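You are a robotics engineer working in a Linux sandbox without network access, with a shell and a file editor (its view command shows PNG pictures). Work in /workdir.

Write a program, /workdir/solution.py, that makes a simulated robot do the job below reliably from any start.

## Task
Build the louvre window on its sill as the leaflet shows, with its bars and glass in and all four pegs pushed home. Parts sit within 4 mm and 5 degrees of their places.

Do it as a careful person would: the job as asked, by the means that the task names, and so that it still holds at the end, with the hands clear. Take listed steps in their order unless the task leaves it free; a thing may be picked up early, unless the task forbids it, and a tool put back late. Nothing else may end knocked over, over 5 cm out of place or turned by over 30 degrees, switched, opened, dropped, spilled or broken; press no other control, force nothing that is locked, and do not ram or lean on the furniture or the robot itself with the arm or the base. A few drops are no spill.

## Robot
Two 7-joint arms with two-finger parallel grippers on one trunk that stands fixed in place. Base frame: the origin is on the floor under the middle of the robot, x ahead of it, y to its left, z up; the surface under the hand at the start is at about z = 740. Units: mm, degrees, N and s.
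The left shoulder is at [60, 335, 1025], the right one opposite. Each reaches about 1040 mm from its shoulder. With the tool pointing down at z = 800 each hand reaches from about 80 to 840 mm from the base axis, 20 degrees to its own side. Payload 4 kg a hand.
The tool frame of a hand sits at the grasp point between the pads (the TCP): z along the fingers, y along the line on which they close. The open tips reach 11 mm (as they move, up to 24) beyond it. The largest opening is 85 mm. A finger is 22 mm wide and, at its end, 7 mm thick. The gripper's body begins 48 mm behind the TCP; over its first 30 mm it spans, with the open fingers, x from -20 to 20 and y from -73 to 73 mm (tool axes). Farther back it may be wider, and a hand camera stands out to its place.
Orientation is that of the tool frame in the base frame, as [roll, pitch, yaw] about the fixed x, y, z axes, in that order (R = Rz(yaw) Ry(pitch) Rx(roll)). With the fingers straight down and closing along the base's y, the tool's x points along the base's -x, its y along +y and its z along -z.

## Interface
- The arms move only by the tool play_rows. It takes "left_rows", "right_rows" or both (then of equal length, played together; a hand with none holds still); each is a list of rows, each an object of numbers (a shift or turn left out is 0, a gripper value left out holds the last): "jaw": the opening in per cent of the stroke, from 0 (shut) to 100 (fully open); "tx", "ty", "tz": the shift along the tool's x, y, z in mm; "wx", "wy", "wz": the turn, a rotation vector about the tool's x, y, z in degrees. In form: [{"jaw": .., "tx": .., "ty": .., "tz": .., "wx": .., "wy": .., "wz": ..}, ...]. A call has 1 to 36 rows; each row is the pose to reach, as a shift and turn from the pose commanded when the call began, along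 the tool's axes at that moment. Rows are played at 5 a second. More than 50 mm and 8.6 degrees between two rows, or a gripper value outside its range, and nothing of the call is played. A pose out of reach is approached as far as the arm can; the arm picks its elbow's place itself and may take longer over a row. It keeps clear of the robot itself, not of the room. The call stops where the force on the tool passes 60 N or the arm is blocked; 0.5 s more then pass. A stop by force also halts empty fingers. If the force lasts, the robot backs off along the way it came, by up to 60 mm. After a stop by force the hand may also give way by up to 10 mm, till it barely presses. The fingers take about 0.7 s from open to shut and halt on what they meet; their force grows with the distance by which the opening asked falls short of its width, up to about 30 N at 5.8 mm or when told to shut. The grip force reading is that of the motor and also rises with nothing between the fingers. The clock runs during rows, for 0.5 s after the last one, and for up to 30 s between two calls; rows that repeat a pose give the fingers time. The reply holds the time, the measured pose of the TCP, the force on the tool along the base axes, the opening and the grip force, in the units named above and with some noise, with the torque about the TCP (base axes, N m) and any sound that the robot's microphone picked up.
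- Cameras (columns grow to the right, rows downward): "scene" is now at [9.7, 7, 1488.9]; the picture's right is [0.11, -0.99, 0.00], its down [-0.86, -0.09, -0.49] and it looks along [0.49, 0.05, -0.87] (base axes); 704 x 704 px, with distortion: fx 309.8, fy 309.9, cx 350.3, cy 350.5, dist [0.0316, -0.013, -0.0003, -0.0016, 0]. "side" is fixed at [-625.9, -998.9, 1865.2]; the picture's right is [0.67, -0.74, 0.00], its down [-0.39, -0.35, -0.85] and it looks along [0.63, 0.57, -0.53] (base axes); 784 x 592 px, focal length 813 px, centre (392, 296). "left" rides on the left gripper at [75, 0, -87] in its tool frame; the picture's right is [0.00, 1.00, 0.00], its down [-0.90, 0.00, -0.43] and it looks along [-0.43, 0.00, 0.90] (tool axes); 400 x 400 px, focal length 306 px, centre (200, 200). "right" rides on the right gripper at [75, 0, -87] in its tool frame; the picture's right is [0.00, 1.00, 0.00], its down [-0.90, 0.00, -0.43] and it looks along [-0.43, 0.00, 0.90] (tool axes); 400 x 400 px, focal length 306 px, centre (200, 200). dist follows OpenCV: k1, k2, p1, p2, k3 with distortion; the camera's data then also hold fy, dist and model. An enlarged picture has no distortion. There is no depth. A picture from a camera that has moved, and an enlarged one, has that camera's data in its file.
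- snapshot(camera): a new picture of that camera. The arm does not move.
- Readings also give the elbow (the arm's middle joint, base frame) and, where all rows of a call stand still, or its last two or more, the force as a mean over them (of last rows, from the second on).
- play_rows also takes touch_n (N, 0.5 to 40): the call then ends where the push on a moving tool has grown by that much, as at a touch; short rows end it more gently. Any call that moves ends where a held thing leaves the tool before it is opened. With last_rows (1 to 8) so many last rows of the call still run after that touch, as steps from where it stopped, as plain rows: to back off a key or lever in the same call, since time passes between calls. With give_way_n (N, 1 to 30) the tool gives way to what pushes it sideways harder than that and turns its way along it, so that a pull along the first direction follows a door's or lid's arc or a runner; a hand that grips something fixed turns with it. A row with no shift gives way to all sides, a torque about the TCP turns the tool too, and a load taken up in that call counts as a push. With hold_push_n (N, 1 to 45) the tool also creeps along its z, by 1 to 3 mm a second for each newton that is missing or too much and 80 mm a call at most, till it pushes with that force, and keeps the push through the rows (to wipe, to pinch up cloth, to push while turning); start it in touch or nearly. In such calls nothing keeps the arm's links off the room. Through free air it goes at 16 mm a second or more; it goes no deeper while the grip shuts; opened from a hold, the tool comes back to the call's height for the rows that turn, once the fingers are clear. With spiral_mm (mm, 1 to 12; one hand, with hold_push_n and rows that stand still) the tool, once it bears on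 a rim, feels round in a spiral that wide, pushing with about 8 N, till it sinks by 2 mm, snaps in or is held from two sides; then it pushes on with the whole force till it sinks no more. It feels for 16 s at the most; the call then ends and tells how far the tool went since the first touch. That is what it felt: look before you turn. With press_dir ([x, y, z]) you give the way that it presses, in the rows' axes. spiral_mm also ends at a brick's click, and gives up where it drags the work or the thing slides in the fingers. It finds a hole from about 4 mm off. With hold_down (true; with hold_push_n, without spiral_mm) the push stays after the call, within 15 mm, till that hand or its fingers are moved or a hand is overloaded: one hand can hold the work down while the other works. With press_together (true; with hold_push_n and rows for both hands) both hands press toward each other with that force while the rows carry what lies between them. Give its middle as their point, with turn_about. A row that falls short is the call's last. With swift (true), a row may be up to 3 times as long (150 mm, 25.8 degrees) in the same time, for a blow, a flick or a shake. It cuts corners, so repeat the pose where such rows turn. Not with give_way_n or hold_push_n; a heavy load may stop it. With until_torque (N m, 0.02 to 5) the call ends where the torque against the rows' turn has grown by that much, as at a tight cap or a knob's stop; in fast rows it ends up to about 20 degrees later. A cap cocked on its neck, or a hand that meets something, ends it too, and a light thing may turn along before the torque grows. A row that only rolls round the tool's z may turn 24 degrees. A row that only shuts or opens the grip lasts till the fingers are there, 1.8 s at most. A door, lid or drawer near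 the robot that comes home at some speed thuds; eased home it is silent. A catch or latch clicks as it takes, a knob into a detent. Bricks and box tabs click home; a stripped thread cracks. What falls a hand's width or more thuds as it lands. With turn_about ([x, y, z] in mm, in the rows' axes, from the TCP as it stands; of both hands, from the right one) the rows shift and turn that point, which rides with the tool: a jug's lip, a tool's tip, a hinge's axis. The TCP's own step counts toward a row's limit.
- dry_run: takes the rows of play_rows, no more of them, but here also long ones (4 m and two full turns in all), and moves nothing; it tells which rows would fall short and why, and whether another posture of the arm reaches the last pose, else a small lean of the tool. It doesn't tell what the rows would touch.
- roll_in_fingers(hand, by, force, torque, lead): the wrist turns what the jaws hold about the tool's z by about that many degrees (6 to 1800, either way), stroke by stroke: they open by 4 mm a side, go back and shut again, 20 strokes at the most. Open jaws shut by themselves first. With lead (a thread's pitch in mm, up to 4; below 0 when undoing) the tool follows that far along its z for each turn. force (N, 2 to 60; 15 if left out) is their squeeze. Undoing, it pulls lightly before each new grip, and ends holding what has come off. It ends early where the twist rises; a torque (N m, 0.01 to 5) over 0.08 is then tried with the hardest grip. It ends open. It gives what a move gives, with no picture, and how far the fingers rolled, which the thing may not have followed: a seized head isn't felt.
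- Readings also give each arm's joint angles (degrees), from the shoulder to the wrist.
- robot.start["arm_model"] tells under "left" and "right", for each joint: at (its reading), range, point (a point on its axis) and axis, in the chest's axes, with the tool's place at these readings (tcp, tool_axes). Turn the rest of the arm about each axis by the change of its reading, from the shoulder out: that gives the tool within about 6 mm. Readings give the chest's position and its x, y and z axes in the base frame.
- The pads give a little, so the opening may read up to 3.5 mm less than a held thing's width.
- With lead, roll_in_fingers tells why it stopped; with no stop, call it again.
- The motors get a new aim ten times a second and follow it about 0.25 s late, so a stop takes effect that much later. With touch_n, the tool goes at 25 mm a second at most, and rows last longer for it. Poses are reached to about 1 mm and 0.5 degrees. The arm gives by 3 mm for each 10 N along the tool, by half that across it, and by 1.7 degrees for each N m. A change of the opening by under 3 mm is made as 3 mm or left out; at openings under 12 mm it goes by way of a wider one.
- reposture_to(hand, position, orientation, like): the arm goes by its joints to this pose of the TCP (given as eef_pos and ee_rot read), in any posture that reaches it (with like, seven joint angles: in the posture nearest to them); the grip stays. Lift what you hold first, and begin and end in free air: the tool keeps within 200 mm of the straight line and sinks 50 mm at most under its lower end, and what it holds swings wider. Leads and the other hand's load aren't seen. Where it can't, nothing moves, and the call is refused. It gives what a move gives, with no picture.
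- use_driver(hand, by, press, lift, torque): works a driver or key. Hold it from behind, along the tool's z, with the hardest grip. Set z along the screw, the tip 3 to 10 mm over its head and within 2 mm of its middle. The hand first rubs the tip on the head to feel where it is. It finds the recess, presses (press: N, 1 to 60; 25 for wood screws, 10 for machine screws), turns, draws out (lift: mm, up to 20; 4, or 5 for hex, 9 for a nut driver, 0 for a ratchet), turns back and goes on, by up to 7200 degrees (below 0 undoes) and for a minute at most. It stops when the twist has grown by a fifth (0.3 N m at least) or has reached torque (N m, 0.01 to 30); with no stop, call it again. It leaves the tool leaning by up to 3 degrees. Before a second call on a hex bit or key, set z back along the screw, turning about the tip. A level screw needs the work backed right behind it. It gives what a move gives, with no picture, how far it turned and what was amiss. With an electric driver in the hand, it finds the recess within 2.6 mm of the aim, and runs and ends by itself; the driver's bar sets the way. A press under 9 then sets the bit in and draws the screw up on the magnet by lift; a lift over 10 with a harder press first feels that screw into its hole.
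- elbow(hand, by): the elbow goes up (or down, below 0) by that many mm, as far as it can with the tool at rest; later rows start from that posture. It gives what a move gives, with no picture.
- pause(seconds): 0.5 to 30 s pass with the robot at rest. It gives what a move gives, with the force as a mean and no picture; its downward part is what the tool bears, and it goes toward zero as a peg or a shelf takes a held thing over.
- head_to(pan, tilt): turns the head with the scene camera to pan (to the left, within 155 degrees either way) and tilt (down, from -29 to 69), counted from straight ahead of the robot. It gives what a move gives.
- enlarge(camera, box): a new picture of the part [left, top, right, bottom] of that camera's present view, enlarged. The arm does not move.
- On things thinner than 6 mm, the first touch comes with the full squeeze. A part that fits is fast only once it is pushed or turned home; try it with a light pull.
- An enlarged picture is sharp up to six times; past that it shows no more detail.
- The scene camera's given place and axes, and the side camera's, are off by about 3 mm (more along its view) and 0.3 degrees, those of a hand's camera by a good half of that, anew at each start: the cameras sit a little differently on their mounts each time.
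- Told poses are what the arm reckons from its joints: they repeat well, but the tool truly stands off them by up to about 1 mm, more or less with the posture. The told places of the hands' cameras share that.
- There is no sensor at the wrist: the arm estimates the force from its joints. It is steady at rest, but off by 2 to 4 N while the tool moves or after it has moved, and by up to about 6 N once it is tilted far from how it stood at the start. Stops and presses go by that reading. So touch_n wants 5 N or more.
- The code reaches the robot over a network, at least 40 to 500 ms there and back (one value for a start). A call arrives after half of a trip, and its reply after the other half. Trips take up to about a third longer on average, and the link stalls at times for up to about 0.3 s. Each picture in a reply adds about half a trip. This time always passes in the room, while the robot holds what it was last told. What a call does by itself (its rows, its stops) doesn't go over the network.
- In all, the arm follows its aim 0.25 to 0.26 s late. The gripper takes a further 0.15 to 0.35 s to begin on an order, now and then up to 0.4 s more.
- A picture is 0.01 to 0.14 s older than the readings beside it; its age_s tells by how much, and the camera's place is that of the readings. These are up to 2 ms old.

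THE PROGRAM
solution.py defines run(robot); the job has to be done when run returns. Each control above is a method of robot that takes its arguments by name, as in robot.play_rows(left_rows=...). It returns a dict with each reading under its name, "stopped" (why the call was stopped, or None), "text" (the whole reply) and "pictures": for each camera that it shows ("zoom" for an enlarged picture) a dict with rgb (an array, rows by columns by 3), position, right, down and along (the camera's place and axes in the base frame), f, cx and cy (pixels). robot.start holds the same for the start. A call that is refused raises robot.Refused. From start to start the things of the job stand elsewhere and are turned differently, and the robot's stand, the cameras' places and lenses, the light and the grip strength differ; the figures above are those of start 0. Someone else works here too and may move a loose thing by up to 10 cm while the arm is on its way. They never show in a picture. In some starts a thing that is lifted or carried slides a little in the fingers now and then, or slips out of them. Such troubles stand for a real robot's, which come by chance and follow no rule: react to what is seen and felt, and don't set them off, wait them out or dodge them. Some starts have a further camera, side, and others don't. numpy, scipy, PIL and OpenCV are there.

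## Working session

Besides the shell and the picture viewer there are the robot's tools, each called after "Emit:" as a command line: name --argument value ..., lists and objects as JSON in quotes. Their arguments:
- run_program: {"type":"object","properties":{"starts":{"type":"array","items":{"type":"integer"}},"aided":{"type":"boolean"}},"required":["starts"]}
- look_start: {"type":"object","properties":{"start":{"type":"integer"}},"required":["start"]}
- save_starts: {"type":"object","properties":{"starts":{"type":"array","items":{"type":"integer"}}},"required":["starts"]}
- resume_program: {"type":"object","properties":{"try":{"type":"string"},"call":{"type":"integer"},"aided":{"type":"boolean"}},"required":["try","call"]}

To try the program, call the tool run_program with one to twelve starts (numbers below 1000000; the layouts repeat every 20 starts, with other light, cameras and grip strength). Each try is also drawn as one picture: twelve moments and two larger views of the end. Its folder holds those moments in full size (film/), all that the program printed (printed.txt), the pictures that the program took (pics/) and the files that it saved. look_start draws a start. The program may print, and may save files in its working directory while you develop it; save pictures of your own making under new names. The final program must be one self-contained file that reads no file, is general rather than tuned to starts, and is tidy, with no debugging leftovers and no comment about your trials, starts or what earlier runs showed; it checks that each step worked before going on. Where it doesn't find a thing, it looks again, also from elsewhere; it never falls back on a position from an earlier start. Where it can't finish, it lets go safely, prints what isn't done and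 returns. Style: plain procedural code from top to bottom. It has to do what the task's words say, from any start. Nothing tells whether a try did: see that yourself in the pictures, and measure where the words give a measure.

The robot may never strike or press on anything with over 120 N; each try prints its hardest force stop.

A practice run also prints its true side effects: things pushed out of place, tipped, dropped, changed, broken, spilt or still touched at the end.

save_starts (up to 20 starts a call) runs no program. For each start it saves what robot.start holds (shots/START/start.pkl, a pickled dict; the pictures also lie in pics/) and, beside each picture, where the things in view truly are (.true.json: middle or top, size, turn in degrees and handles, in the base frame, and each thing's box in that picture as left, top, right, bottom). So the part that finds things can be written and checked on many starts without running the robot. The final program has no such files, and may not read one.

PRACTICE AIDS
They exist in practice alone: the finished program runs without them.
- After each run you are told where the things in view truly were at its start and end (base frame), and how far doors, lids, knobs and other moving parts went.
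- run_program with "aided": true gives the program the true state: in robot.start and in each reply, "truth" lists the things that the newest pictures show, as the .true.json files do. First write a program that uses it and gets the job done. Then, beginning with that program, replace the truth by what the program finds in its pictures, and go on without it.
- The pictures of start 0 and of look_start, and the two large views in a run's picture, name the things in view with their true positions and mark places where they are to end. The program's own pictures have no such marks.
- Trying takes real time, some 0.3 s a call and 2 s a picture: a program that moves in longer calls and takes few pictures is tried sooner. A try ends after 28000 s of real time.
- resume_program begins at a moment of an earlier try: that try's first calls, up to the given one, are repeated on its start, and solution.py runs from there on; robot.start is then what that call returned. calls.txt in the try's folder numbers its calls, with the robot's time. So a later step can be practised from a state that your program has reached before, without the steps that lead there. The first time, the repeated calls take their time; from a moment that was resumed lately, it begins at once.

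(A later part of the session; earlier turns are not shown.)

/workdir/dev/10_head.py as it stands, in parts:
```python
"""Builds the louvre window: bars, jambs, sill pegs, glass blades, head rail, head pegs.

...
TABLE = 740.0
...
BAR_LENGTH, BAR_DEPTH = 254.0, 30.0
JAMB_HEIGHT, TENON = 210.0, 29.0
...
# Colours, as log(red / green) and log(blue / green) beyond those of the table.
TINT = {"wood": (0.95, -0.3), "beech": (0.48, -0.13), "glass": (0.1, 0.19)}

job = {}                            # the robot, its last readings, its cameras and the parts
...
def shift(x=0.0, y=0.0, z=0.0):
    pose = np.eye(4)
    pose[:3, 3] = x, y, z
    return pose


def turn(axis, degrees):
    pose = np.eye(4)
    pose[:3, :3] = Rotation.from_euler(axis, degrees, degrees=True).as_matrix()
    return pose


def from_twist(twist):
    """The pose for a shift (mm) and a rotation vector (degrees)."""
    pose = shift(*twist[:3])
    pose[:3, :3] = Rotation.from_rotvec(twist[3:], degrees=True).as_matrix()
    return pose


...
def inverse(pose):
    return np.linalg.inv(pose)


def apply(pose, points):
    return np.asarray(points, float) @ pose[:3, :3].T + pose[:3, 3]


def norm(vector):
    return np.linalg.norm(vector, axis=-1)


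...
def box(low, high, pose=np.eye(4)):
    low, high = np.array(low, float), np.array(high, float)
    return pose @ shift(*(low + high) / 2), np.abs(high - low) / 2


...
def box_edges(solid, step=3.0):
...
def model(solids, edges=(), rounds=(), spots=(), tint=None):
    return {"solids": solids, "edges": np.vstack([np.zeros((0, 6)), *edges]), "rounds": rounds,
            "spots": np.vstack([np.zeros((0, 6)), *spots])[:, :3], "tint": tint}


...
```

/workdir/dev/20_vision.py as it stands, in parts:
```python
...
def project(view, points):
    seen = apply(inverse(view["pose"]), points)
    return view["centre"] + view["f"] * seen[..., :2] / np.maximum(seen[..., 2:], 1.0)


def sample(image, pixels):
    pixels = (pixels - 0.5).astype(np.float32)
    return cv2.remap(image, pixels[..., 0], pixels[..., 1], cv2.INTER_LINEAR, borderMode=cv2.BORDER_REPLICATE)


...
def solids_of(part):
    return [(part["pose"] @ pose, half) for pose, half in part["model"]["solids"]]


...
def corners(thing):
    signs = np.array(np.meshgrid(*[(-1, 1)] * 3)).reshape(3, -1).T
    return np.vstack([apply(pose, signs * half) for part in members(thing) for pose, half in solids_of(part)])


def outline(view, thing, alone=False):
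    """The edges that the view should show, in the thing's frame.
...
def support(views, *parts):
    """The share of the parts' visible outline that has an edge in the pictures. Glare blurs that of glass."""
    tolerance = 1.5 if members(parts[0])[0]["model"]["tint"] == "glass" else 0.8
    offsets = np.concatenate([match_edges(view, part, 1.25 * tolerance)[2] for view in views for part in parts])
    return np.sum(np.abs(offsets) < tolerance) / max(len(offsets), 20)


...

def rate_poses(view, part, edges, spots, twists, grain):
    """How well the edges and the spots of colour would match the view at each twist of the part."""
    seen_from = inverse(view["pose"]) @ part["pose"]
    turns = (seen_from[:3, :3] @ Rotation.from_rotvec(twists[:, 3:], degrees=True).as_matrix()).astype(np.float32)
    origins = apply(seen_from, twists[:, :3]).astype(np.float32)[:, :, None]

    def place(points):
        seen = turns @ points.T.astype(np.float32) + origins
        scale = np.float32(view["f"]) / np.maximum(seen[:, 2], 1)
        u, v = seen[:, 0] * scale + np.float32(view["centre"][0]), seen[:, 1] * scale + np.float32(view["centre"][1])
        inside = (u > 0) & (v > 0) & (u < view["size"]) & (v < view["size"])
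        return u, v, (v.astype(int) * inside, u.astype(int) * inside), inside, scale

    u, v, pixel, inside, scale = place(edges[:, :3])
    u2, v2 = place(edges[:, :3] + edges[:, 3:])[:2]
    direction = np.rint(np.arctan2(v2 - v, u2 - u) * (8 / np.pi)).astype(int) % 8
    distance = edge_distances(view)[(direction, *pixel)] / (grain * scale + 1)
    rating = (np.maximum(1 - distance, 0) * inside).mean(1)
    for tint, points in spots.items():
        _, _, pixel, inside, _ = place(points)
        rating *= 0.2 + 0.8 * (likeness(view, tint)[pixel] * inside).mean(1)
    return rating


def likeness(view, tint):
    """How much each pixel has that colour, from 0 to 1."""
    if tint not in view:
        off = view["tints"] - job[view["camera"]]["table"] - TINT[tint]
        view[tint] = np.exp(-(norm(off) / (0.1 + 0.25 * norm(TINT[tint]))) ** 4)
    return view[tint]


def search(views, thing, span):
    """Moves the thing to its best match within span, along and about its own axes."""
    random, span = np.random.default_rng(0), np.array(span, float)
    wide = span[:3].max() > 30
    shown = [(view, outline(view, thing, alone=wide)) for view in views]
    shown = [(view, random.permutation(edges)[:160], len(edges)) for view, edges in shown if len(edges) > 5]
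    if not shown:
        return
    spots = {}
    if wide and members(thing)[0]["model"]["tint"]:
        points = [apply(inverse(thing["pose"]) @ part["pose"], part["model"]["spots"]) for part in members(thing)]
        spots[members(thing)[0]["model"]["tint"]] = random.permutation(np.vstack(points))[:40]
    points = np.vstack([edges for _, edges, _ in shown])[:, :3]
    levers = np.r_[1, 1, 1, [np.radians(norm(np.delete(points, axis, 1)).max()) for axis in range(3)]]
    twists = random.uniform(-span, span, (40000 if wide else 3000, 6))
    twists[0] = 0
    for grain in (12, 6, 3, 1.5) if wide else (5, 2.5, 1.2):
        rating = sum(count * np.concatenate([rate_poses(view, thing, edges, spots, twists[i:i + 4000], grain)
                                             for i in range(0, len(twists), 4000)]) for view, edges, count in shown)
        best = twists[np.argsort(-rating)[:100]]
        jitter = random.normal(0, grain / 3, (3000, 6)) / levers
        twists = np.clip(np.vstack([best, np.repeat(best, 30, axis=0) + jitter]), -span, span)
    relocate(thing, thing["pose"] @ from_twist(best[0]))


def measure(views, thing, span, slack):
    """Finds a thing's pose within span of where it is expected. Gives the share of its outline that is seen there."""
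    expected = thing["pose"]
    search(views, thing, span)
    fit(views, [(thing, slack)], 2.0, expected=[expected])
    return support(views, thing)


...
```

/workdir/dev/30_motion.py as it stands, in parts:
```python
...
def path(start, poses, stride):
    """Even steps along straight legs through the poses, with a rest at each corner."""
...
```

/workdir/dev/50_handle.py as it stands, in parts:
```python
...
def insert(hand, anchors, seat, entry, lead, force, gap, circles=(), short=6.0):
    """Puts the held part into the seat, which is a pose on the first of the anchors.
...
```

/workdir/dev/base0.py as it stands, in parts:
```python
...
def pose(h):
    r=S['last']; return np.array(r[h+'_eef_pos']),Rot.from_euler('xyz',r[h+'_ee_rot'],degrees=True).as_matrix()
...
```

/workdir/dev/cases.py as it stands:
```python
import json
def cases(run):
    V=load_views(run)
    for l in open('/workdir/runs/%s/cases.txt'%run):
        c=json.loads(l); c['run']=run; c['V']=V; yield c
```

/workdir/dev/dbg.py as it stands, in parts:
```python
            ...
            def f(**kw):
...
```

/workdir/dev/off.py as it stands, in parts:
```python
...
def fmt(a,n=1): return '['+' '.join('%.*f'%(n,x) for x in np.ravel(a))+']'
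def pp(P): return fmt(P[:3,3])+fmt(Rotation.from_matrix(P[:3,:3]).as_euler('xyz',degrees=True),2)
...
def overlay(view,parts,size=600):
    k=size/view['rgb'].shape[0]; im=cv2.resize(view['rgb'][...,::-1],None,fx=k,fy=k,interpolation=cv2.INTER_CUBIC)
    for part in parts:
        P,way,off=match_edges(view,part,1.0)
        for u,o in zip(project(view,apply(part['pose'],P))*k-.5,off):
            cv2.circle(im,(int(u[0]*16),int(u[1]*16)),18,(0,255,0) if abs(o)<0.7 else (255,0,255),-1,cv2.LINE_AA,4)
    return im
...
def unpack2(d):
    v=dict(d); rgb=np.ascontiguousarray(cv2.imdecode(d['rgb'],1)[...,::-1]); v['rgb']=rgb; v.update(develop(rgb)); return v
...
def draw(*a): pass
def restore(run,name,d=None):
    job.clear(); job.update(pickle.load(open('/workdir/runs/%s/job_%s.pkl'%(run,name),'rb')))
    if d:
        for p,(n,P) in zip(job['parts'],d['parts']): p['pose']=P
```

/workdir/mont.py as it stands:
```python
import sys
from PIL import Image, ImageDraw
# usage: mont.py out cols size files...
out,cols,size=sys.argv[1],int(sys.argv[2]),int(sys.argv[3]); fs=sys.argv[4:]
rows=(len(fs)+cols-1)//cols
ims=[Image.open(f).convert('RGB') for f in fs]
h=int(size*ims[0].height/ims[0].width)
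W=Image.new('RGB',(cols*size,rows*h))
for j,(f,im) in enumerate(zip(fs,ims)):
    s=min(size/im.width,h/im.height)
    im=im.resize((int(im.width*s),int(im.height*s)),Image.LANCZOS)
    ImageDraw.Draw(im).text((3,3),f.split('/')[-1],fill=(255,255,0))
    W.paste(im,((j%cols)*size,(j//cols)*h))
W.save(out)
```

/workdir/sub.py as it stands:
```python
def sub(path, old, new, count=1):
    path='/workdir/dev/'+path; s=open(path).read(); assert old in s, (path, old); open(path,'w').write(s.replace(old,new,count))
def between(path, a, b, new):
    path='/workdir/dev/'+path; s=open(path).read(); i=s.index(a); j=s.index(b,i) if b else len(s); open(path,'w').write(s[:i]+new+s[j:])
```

```bash
cd /workdir; python - <<'E'
import sys; sys.path.insert(0,'/workdir')
from sub import *
sub('10_head.py','''TINT = {"wood": (0.95, -0.3), "beech": (0.48, -0.13), "glass": (0.1, 0.19)}''','''TINT = {"wood": (0.95, -0.3), "beech": (0.48, -0.13), "glass": (0.1, 0.19), "pane": (0.0, 0.15), "iron": (0.28, 0.12)}''')
sub('20_vision.py','''def rate_poses(view, part, edges, spots, twists, grain):
    """How well the edges and the spots of colour would match the view at each twist of the part."""
    seen_from = inverse(view["pose"]) @ part["pose"]''','''def rate_poses(view, pose, edges, spots, twists, grain, weights=None):
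    """How well the edges and the spots of colour would match the view at each twist from the pose."""
    seen_from = inverse(view["pose"]) @ pose''')
sub('20_vision.py','''    rating = (np.maximum(1 - distance, 0) * inside).mean(1)''','''    rating = np.average(np.maximum(1 - distance, 0) * inside, 1, weights)''')
sub('20_vision.py','rate_poses(view, thing, edges','rate_poses(view, thing["pose"], edges')
sub('20_vision.py','''** 4)
    return view[tint]''','''** 4)
        if tint == "iron":
            view[tint] *= view["light"][..., 1] < np.median(view["light"][..., 1])
    return view[tint]''')
E
cat > dev/70_recover.py <<'E'

# ---------------------------------------------------------------- parts that went astray

# The core of each kind of part: a box, as its pose (x along its length) and half its size, and its colour.
CORES = {"bar": (shift(z=BAR_LENGTH / 2) @ turn("y", -90), np.array([BAR_LENGTH / 2, 4.6, 4.6]), "iron"),
         "jamb": (shift(z=JAMB_HEIGHT / 2) @ turn("y", -90), np.array([JAMB_HEIGHT / 2, 14, 29]), "wood"),
         "peg": (shift(17), np.array([33, 4.1, 4.1]), "beech"),
         "glass blade": (shift(z=38) @ turn("z", 90), np.array([123, 2.5, 38]), "pane"),
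         "head rail": (shift(z=-16) @ turn("z", 90), np.array([175.0, 29, 16]), "wood")}
HALF_TURNS = [np.eye(4), turn("y", 180), turn("x", 180), turn("z", 180)]


def solids_but(part):
    return [solid for other in job["parts"] if other is not part for solid in solids_of(other)]


def inside(points, solids, margin=0.0):
    return np.any([(np.abs(apply(inverse(pose), points)) < half + margin).all(-1) for pose, half in solids], axis=0)


def rate_cores(views, part, twists, grain):
    """How well the views show the part's core at each pose, which has to rest on something and be clear of the other things."""
    _, half, tint = CORES[part["name"]]
    edges = box_edges(box(-half, half), half[0] / 8)
    spots = np.outer(np.linspace(-0.9, 0.9, 9), half) * (1, 0.5, 0.5)
    turns = Rotation.from_rotvec(twists[:, 3:], degrees=True)
    rating = 0
    for view in views:
        eyes = turns.inv().apply(view["pose"][:3, 3] - twists[:, :3])
        rim = (np.trunc(1.001 * edges[:, :3] / half) * eyes[:, None] > half).sum(2) == 1
        rating += rate_poses(view, np.eye(4), edges, {tint: spots}, twists, grain, rim + 1e-6)
    foot = twists[:, 2] - np.abs(turns.as_matrix()[:, 2]) @ half - TABLE
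    return rating * (foot > -4) * np.where(foot < 50, 1, 0.85) * ~inside(twists[:, :3], solids_but(part), 3)


def hunt(views, part, reach, seed):
    """Gives the pose of the part's core that suits the views best, in any attitude and up to reach mm from where it was."""
    core, half, tint = CORES[part["name"]]
    random = np.random.default_rng(seed)
    points = np.c_[(part["pose"] @ core)[:2, 3] + random.uniform(-reach, reach, (400000, 2)), TABLE + 290 * random.random(400000) ** 2]
    points = points[~inside(points, solids_but(part), 3)]
    merit = sum(sample(likeness(view, tint), np.resize(project(view, points), (400, 1000, 2))).ravel()[:len(points)] for view in views)
    points = points[np.argsort(random.random(len(points)) * len(views) / 2 - merit)[:6000]]
    angles = random.uniform(-180, 180, (180000, 3))
    angles[::2, :2] = np.round(angles[::2, :2] / 90) * 90
    twists = np.c_[np.repeat(points, 30, axis=0), Rotation.from_euler("xyz", angles, degrees=True).as_rotvec(degrees=True)]
    for grain, kept in ((12, 2000), (9, 1000), (6, 500), (4, 300), (3, 200), (2, 100), (1.5, 100), (1.5, 1)):
        grain = min(grain, half[0] / 7)
        rating = np.concatenate([rate_cores(views, part, twists[i:i + 4000], grain) for i in range(0, len(twists), 4000)])
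        best = np.repeat(twists[np.argsort(-rating)[:kept]], 25, axis=0)
        jitter = random.normal(0, grain / 2, best.shape) * random.exponential(1, (len(best), 1)) * (np.arange(len(best)) % 25 > 0)[:, None]
        turns = Rotation.from_rotvec(best[:, 3:], degrees=True)
        twists = np.c_[best[:, :3] + turns.apply(jitter[:, :3] * (2, 1, 1)),
                       (turns * Rotation.from_rotvec(jitter[:, 3:] / (half[1:].max(), half[0], half[0]))).as_rotvec(degrees=True)]
    note("hunt", [v["id"] for v in views], pp(from_twist(best[0])), "%.2f" % (rating.max() / len(views)))  #D
    return from_twist(best[0])


def recognise(views, part, pose):
    """Fits a part whose core has about that pose, whichever way round it lies. Gives the share of its outline that is seen."""
    core, half, _ = CORES[part["name"]]
    found = []
    for flip in HALF_TURNS[:2 if half[1] == half[2] else 4]:
        frame = {"pose": pose, "model": model([])}
        part.update(holder=frame, pose=pose @ flip @ inverse(core))
        found.append((measure(views, frame, (16, 3, 3, 6, 2, 2), (8, 4, 4, 8, 4, 4)), part["pose"]))
    seen, best = max(found, key=lambda result: result[0])
    part.update(holder=None, pose=best)
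    note("recognise", pp(best @ core), fmt([f[0] for f in found], 2), fmt([support([v], part) for v in views], 2)); draw(views, [part])  #D
    return seen
E
cat > dev/t20.py <<'E'
exec(open('/workdir/dev/off.py').read()); exec(open('/workdir/dev/cases.py').read())
ims=[]; LOG=[]
def note(*a): LOG.append(' '.join(map(str,a)))
for r in map(int,sys.argv[1].split(',')):
    for c in cases('039_start%d'%r):
        t=c['truth']
        if t['centre'][2]<700 or (len(sys.argv)>2 and c['name'] not in sys.argv[2]): continue
        restore(c['run'],'drop%d'%c['n']); part=job['parts'][c['part']]; part['holder']=None
        views=[unpack2(c['V'][i]) for i in c['views']]; t0=time.time(); LOG.clear()
        seen=recognise(views,part,hunt(views,part,250,0))
        err=(part['pose']@CORES[part['name']][0])[:3,3]-t['centre']
        print(r,c['n'],'%-11s'%c['name'],'BAD' if norm(err)>8 else 'ok ',fmt(err),'tilt',t['tilt'],LOG[0].split()[-1],LOG[1].split(']',1)[1],'%.0fs'%(time.time()-t0),flush=True)
        cv2.imwrite('/tmp/c_%d_%d.png'%(r,c['n']),np.hstack([overlay(v,[part],500) for v in views]))
E
(python dev/t20.py 42,44 > /tmp/o1 2>&1 &  python dev/t20.py 48,54 > /tmp/o2 2>&1; wait); cat /tmp/o1 /tmp/o2
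```

```text
42 1 bar         ok  [1.0 0.2 -0.6] tilt 90 0.65 [-62.67 0.05 -91.94] [0.89 0.89] [0.97 0.90 0.81] 10s
42 2 bar         BAD [25.1 84.9 1.1] tilt 2 0.50 [99.08 73.25 4.20] [0.69 0.69] [0.87 0.22 0.83] 9s
42 3 jamb        BAD [61.9 94.6 -68.3] tilt 0 0.37 [-139.48 -11.52 -92.52] [0.43 0.41 0.39 0.39] [0.53 0.46 0.31] 10s
42 4 peg         BAD [-2.0 -4.8 8.8] tilt 86 0.45 [-14.36 21.39 -80.07] [0.76 0.80] [0.67 0.89 0.83] 10s
42 6 peg         ok  [0.2 -1.0 0.5] tilt 86 0.65 [-80.30 5.70 -45.87] [1.00 0.87] [1.00 1.00 1.00] 8s
42 8 glass blade BAD [4.1 -18.5 -12.4] tilt 34 0.52 [-5.47 -0.23 -166.91] [0.86 0.89 0.89 0.86] [1.00 0.97 0.71] 9s
42 9 glass blade ok  [-0.1 -0.6 -0.2] tilt 88 0.68 [91.72 6.05 -166.46] [1.00 1.00 1.00 1.00] [1.00 1.00 1.00] 10s
42 10 head rail   BAD [83.1 49.1 117.6] tilt 161 0.43 [-157.14 53.72 32.61] [0.62 0.68 0.75 0.73] [0.95 0.44 0.39] 9s
44 1 bar         BAD [0.7 1.3 20.8] tilt 1 0.34 [-12.25 -88.39 124.23] [0.77 0.77] [0.74 0.65 0.78] 8s
44 2 bar         BAD [61.6 90.9 2.3] tilt 2 0.56 [2.71 57.46 4.08] [0.79 0.79] [0.93 0.15 0.96] 8s
44 3 jamb        ok  [-2.3 -5.9 -1.0] tilt 90 0.46 [0.12 -0.02 -13.76] [0.68 0.66 0.66 0.82] [0.90 0.77 0.77] 9s
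44 4 peg         BAD [-25.3 -26.0 13.1] tilt 90 0.54 [40.93 0.31 -87.55] [0.82 0.74] [0.75 0.85 0.85] 8s
44 6 peg         ok  [-0.7 0.3 0.2] tilt 86 0.59 [-78.81 5.36 -15.10] [0.74 0.95] [0.93 0.97 0.96] 8s
44 8 glass blade ok  [-0.9 1.0 0.4] tilt 33 0.61 [145.96 -0.08 3.43] [0.94 1.00 1.00 0.94] [1.00 1.00 0.99] 10s
44 9 head rail   ok  [-0.9 0.4 0.0] tilt 90 0.69 [-89.82 -0.00 -82.98] [0.99 0.85 0.90 0.91] [1.00 0.98 0.99] 10s
48 1 bar         ok  [1.2 -0.4 -0.1] tilt 89 0.79 [-22.70 -0.15 82.03] [0.87 0.87] [0.94 0.84 0.83] 8s
48 2 bar         ok  [-0.6 -0.8 0.5] tilt 90 0.76 [-20.12 0.41 99.26] [0.97 0.97] [0.97 0.98 0.96] 8s
48 3 jamb        ok  [-5.6 2.4 -0.1] tilt 90 0.67 [1.10 -0.20 -120.15] [0.70 0.69 0.79 0.85] [0.93 0.78 0.85] 11s
48 4 peg         ok  [-0.7 -0.9 1.0] tilt 86 0.64 [-20.55 5.89 74.01] [0.94 0.79] [0.83 1.00 1.00] 8s
48 6 peg         ok  [0.0 -1.2 0.3] tilt 86 0.63 [27.08 5.69 -11.64] [0.71 0.98] [0.96 0.99 0.98] 8s
48 7 peg         ok  [0.2 -0.6 0.9] tilt 86 0.72 [-157.14 1.98 132.33] [0.85 0.94] [0.90 0.97 0.96] 8s
48 8 glass blade ok  [0.6 -0.0 -1.5] tilt 34 0.58 [-148.20 -0.31 -172.48] [0.98 0.98 0.98 0.98] [0.97 0.98 0.99] 9s
48 9 glass blade ok  [-0.6 -0.4 0.5] tilt 90 0.77 [-90.17 -0.08 -89.25] [0.95 0.96 0.96 0.95] [0.95 0.96 0.96] 10s
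48 10 head rail   ok  [0.5 -0.7 0.3] tilt 172 0.52 [8.14 -0.73 -84.17] [0.96 0.94 0.80 0.72] [0.97 0.96 0.94] 9s
54 1 bar         ok  [0.9 -0.4 -1.4] tilt 90 0.77 [67.52 0.21 48.08] [0.86 0.86] [1.00 0.75 0.82] 8s
54 2 bar         BAD [127.4 -110.2 47.0] tilt 90 0.49 [-122.91 24.31 33.95] [0.67 0.67] [0.65 0.48 0.75] 7s
54 3 jamb        ok  [0.7 -7.2 -1.2] tilt 0 0.43 [6.14 -89.71 -5.78] [0.76 0.79 0.72 0.84] [0.91 0.77 0.79] 10s
54 4 peg         ok  [-0.7 -1.3 -1.5] tilt 86 0.66 [83.90 10.25 0.58] [0.93 0.75] [0.94 0.90 0.95] 8s
54 6 peg         BAD [33.2 -0.2 29.3] tilt 86 0.68 [114.98 2.75 -107.24] [0.66 0.70] [0.65 0.80 0.66] 7s
54 8 glass blade ok  [0.4 -0.5 0.4] tilt 33 0.54 [-146.71 -0.33 -172.95] [0.96 0.99 0.99 0.97] [1.00 0.98 0.99] 10s
54 9 glass blade ok  [-0.3 -1.1 0.8] tilt 29 0.77 [-151.09 0.09 93.35] [1.00 1.00 1.00 1.00] [1.00 1.00 1.00] 9s
54 10 head rail   ok  [-0.3 -0.6 -0.7] tilt 0 0.61 [-179.95 0.05 90.71] [0.85 1.00 0.94 0.96] [1.00 1.00 1.00] 8s
```

```bash
cd /workdir; python mont.py /tmp/a.png 2 900 /tmp/c_42_4.png /tmp/c_54_6.png /tmp/c_42_3.png /tmp/c_54_2.png /tmp/c_44_3.png /tmp/c_48_1.png
```

```text
(no output)
```

View /tmp/a.png

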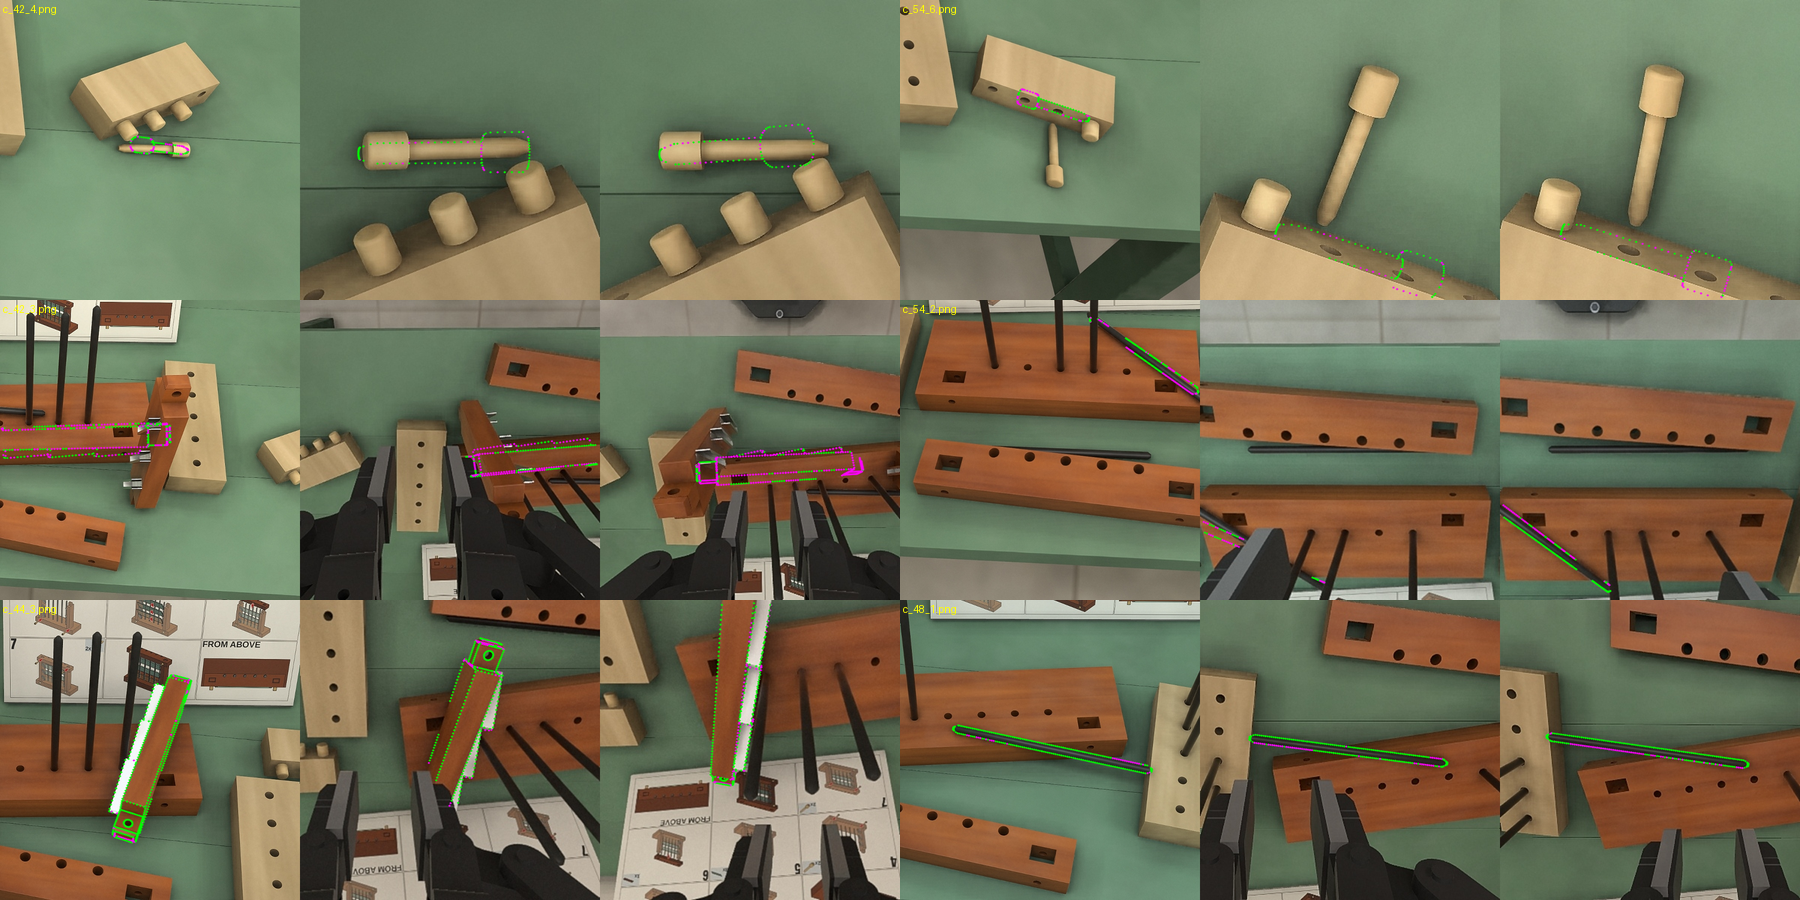

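```bash
cd /workdir; python - <<'E'
import sys; sys.path.insert(0,'/workdir')
from sub import *
sub('70_recover.py','def rate_cores(','''def unexplained(view, part):
    """The view without the edges of all other things, and with their colours paler."""
    tint = CORES[part["name"]][2]
    edges, colours = np.ones((2, view["size"], view["size"]), np.float32)
    for other in job["parts"]:
        if other is not part and other["model"]["solids"]:
            points, along = np.split(outline(view, other), 2, axis=1)
            strokes = project(view, apply(other["pose"], np.stack([points - 2.5 * along, points + 2.5 * along], 1)))
            cv2.polylines(edges, list(strokes.astype(np.int32)), False, 0, int(2 + 2 * view["f"] / norm(between(view["pose"], other["pose"])[:3])))
            cv2.fillConvexPoly(colours, cv2.convexHull(project(view, corners(other)).astype(np.int32)), 0.6)
    return {**view, "slopes": [slope * edges[..., None] for slope in view["slopes"]], tint: likeness(view, tint) * colours}


def rate_cores(''')
sub('70_recover.py','''    random = np.random.default_rng(seed)
''','''    random, views = np.random.default_rng(seed), [unexplained(view, part) for view in views]
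''')
E
(python dev/t20.py 42,44 > /tmp/o1 2>&1 &  python dev/t20.py 48,54 > /tmp/o2 2>&1; wait); cat /tmp/o1 /tmp/o2 | cut -c1-140
```

```text
42 1 bar         ok  [1.0 0.2 -0.7] tilt 90 0.47 [-153.24 0.03 -91.97] [0.89 0.89] [0.96 0.89 0.82] 12s
42 2 bar         BAD [191.3 111.0 -0.3] tilt 2 0.42 [-88.18 -52.32 -171.25] [0.51 0.51] [0.30 0.00 0.94] 12s
42 3 jamb        ok  [2.1 -7.2 -0.4] tilt 0 0.37 [-16.67 -89.89 22.70] [0.76 0.78 0.70 0.83] [0.88 0.79 0.79] 12s
42 4 peg         BAD [-16.9 11.6 69.7] tilt 86 0.30 [-132.03 49.37 68.08] [0.82 0.80] [0.72 0.82 0.94] 9s
42 6 peg         ok  [0.2 -1.0 0.6] tilt 86 0.65 [107.03 5.93 -45.75] [1.00 0.87] [1.00 1.00 1.00] 10s
42 8 glass blade BAD [4.1 -18.5 -12.4] tilt 34 0.50 [5.41 0.40 13.12] [0.85 0.89 0.90 0.85] [1.00 0.96 0.74] 13s
42 9 glass blade ok  [-0.2 -0.4 -0.3] tilt 88 0.58 [88.78 -5.97 13.54] [1.00 1.00 1.00 1.00] [1.00 1.00 1.00] 14s
42 10 head rail   BAD [53.7 9.5 174.0] tilt 161 0.30 [147.14 -54.53 -136.39] [0.73 0.70 0.69 0.68] [0.72 0.36 0.85] 13s
44 1 bar         BAD [-0.8 0.6 21.2] tilt 1 0.31 [-15.66 88.55 -67.09] [0.80 0.80] [0.73 0.93 0.75] 11s
44 2 bar         BAD [217.2 114.0 -33.4] tilt 2 0.50 [-159.80 -45.48 -174.20] [0.85 0.85] [0.85 0.00 0.00] 10s
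44 3 jamb        ok  [-2.3 -5.9 -1.0] tilt 90 0.36 [0.12 -0.03 -13.76] [0.66 0.82 0.68 0.66] [0.90 0.78 0.77] 13s
44 4 peg         BAD [-23.3 -28.0 4.3] tilt 90 0.28 [-7.90 -60.78 155.80] [0.80 0.71] [0.67 0.89 0.86] 10s
44 6 peg         ok  [-0.7 0.3 0.2] tilt 86 0.59 [-169.32 5.36 -15.08] [0.95 0.75] [0.91 0.97 0.97] 11s
44 8 glass blade BAD [4.6 -54.4 -12.8] tilt 33 0.50 [-0.88 -0.05 -176.56] [0.88 1.00 1.00 0.89] [1.00 0.99 1.00] 14s
44 9 head rail   ok  [-0.9 0.4 0.0] tilt 90 0.70 [-89.82 -0.00 -82.98] [0.99 0.85 0.90 0.91] [1.00 0.99 0.99] 12s
48 1 bar         ok  [1.2 -0.4 -0.1] tilt 89 0.57 [158.10 -0.14 82.02] [0.86 0.86] [0.94 0.84 0.80] 11s
48 2 bar         ok  [-0.7 -0.8 0.7] tilt 90 0.76 [-64.05 -0.44 -80.76] [0.97 0.97] [0.98 0.98 0.95] 9s
48 3 jamb        ok  [-5.6 2.4 -0.0] tilt 90 0.62 [1.11 -0.20 -120.15] [0.68 0.70 0.85 0.79] [0.93 0.78 0.84] 11s
48 4 peg         ok  [-0.7 -0.8 1.0] tilt 86 0.64 [-20.98 5.79 74.17] [0.77 0.95] [0.84 1.00 1.00] 9s
48 6 peg         ok  [0.0 -1.1 0.3] tilt 86 0.44 [-153.88 5.70 -11.62] [0.71 0.98] [0.96 1.00 0.97] 10s
48 7 peg         ok  [0.2 -0.6 0.9] tilt 86 0.70 [25.96 2.10 132.34] [0.94 0.85] [0.89 0.98 0.96] 10s
48 8 glass blade ok  [0.6 -0.0 -1.5] tilt 34 0.47 [148.21 0.31 7.52] [0.98 0.98 0.98 0.98] [0.97 0.98 0.99] 14s
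48 9 glass blade ok  [0.1 -0.4 0.2] tilt 90 0.71 [-90.57 0.02 90.79] [0.95 0.95 0.95 0.95] [0.95 0.94 0.96] 13s
48 10 head rail   ok  [0.5 -0.7 0.3] tilt 172 0.58 [8.14 -0.73 -84.17] [0.72 0.80 0.94 0.95] [0.97 0.96 0.94] 13s
54 1 bar         ok  [1.0 -0.4 -1.5] tilt 90 0.55 [-156.44 -0.37 -131.89] [0.87 0.87] [0.99 0.75 0.88] 11s
54 2 bar         ok  [-1.9 -0.9 2.0] tilt 90 0.42 [159.37 -0.64 90.53] [0.95 0.95] [0.99 0.90 0.96] 11s
54 3 jamb        ok  [0.6 -7.2 -1.1] tilt 0 0.36 [5.54 -89.72 -5.18] [0.76 0.79 0.73 0.84] [0.92 0.77 0.79] 12s
54 4 peg         ok  [-0.4 -0.9 0.3] tilt 86 0.41 [164.50 5.87 1.70] [0.85 0.99] [0.98 1.00 0.98] 10s
54 6 peg         ok  [-1.0 -0.4 0.7] tilt 86 0.64 [145.29 5.78 -15.08] [0.98 0.86] [0.93 1.00 1.00] 11s
54 8 glass blade ok  [0.4 -0.5 0.4] tilt 33 0.48 [146.77 0.31 7.05] [0.99 0.97 0.96 0.99] [1.00 0.98 0.99] 13s
54 9 glass blade BAD [-9.9 -1.5 8.6] tilt 29 0.48 [-56.00 0.13 -86.55] [0.84 0.74 0.74 0.84] [0.86 0.89 0.79] 11s
54 10 head rail   ok  [-0.3 -0.6 -0.7] tilt 0 0.68 [-179.94 0.04 90.71] [0.96 0.95 1.00 0.85] [1.00 1.00 1.00] 10s
```

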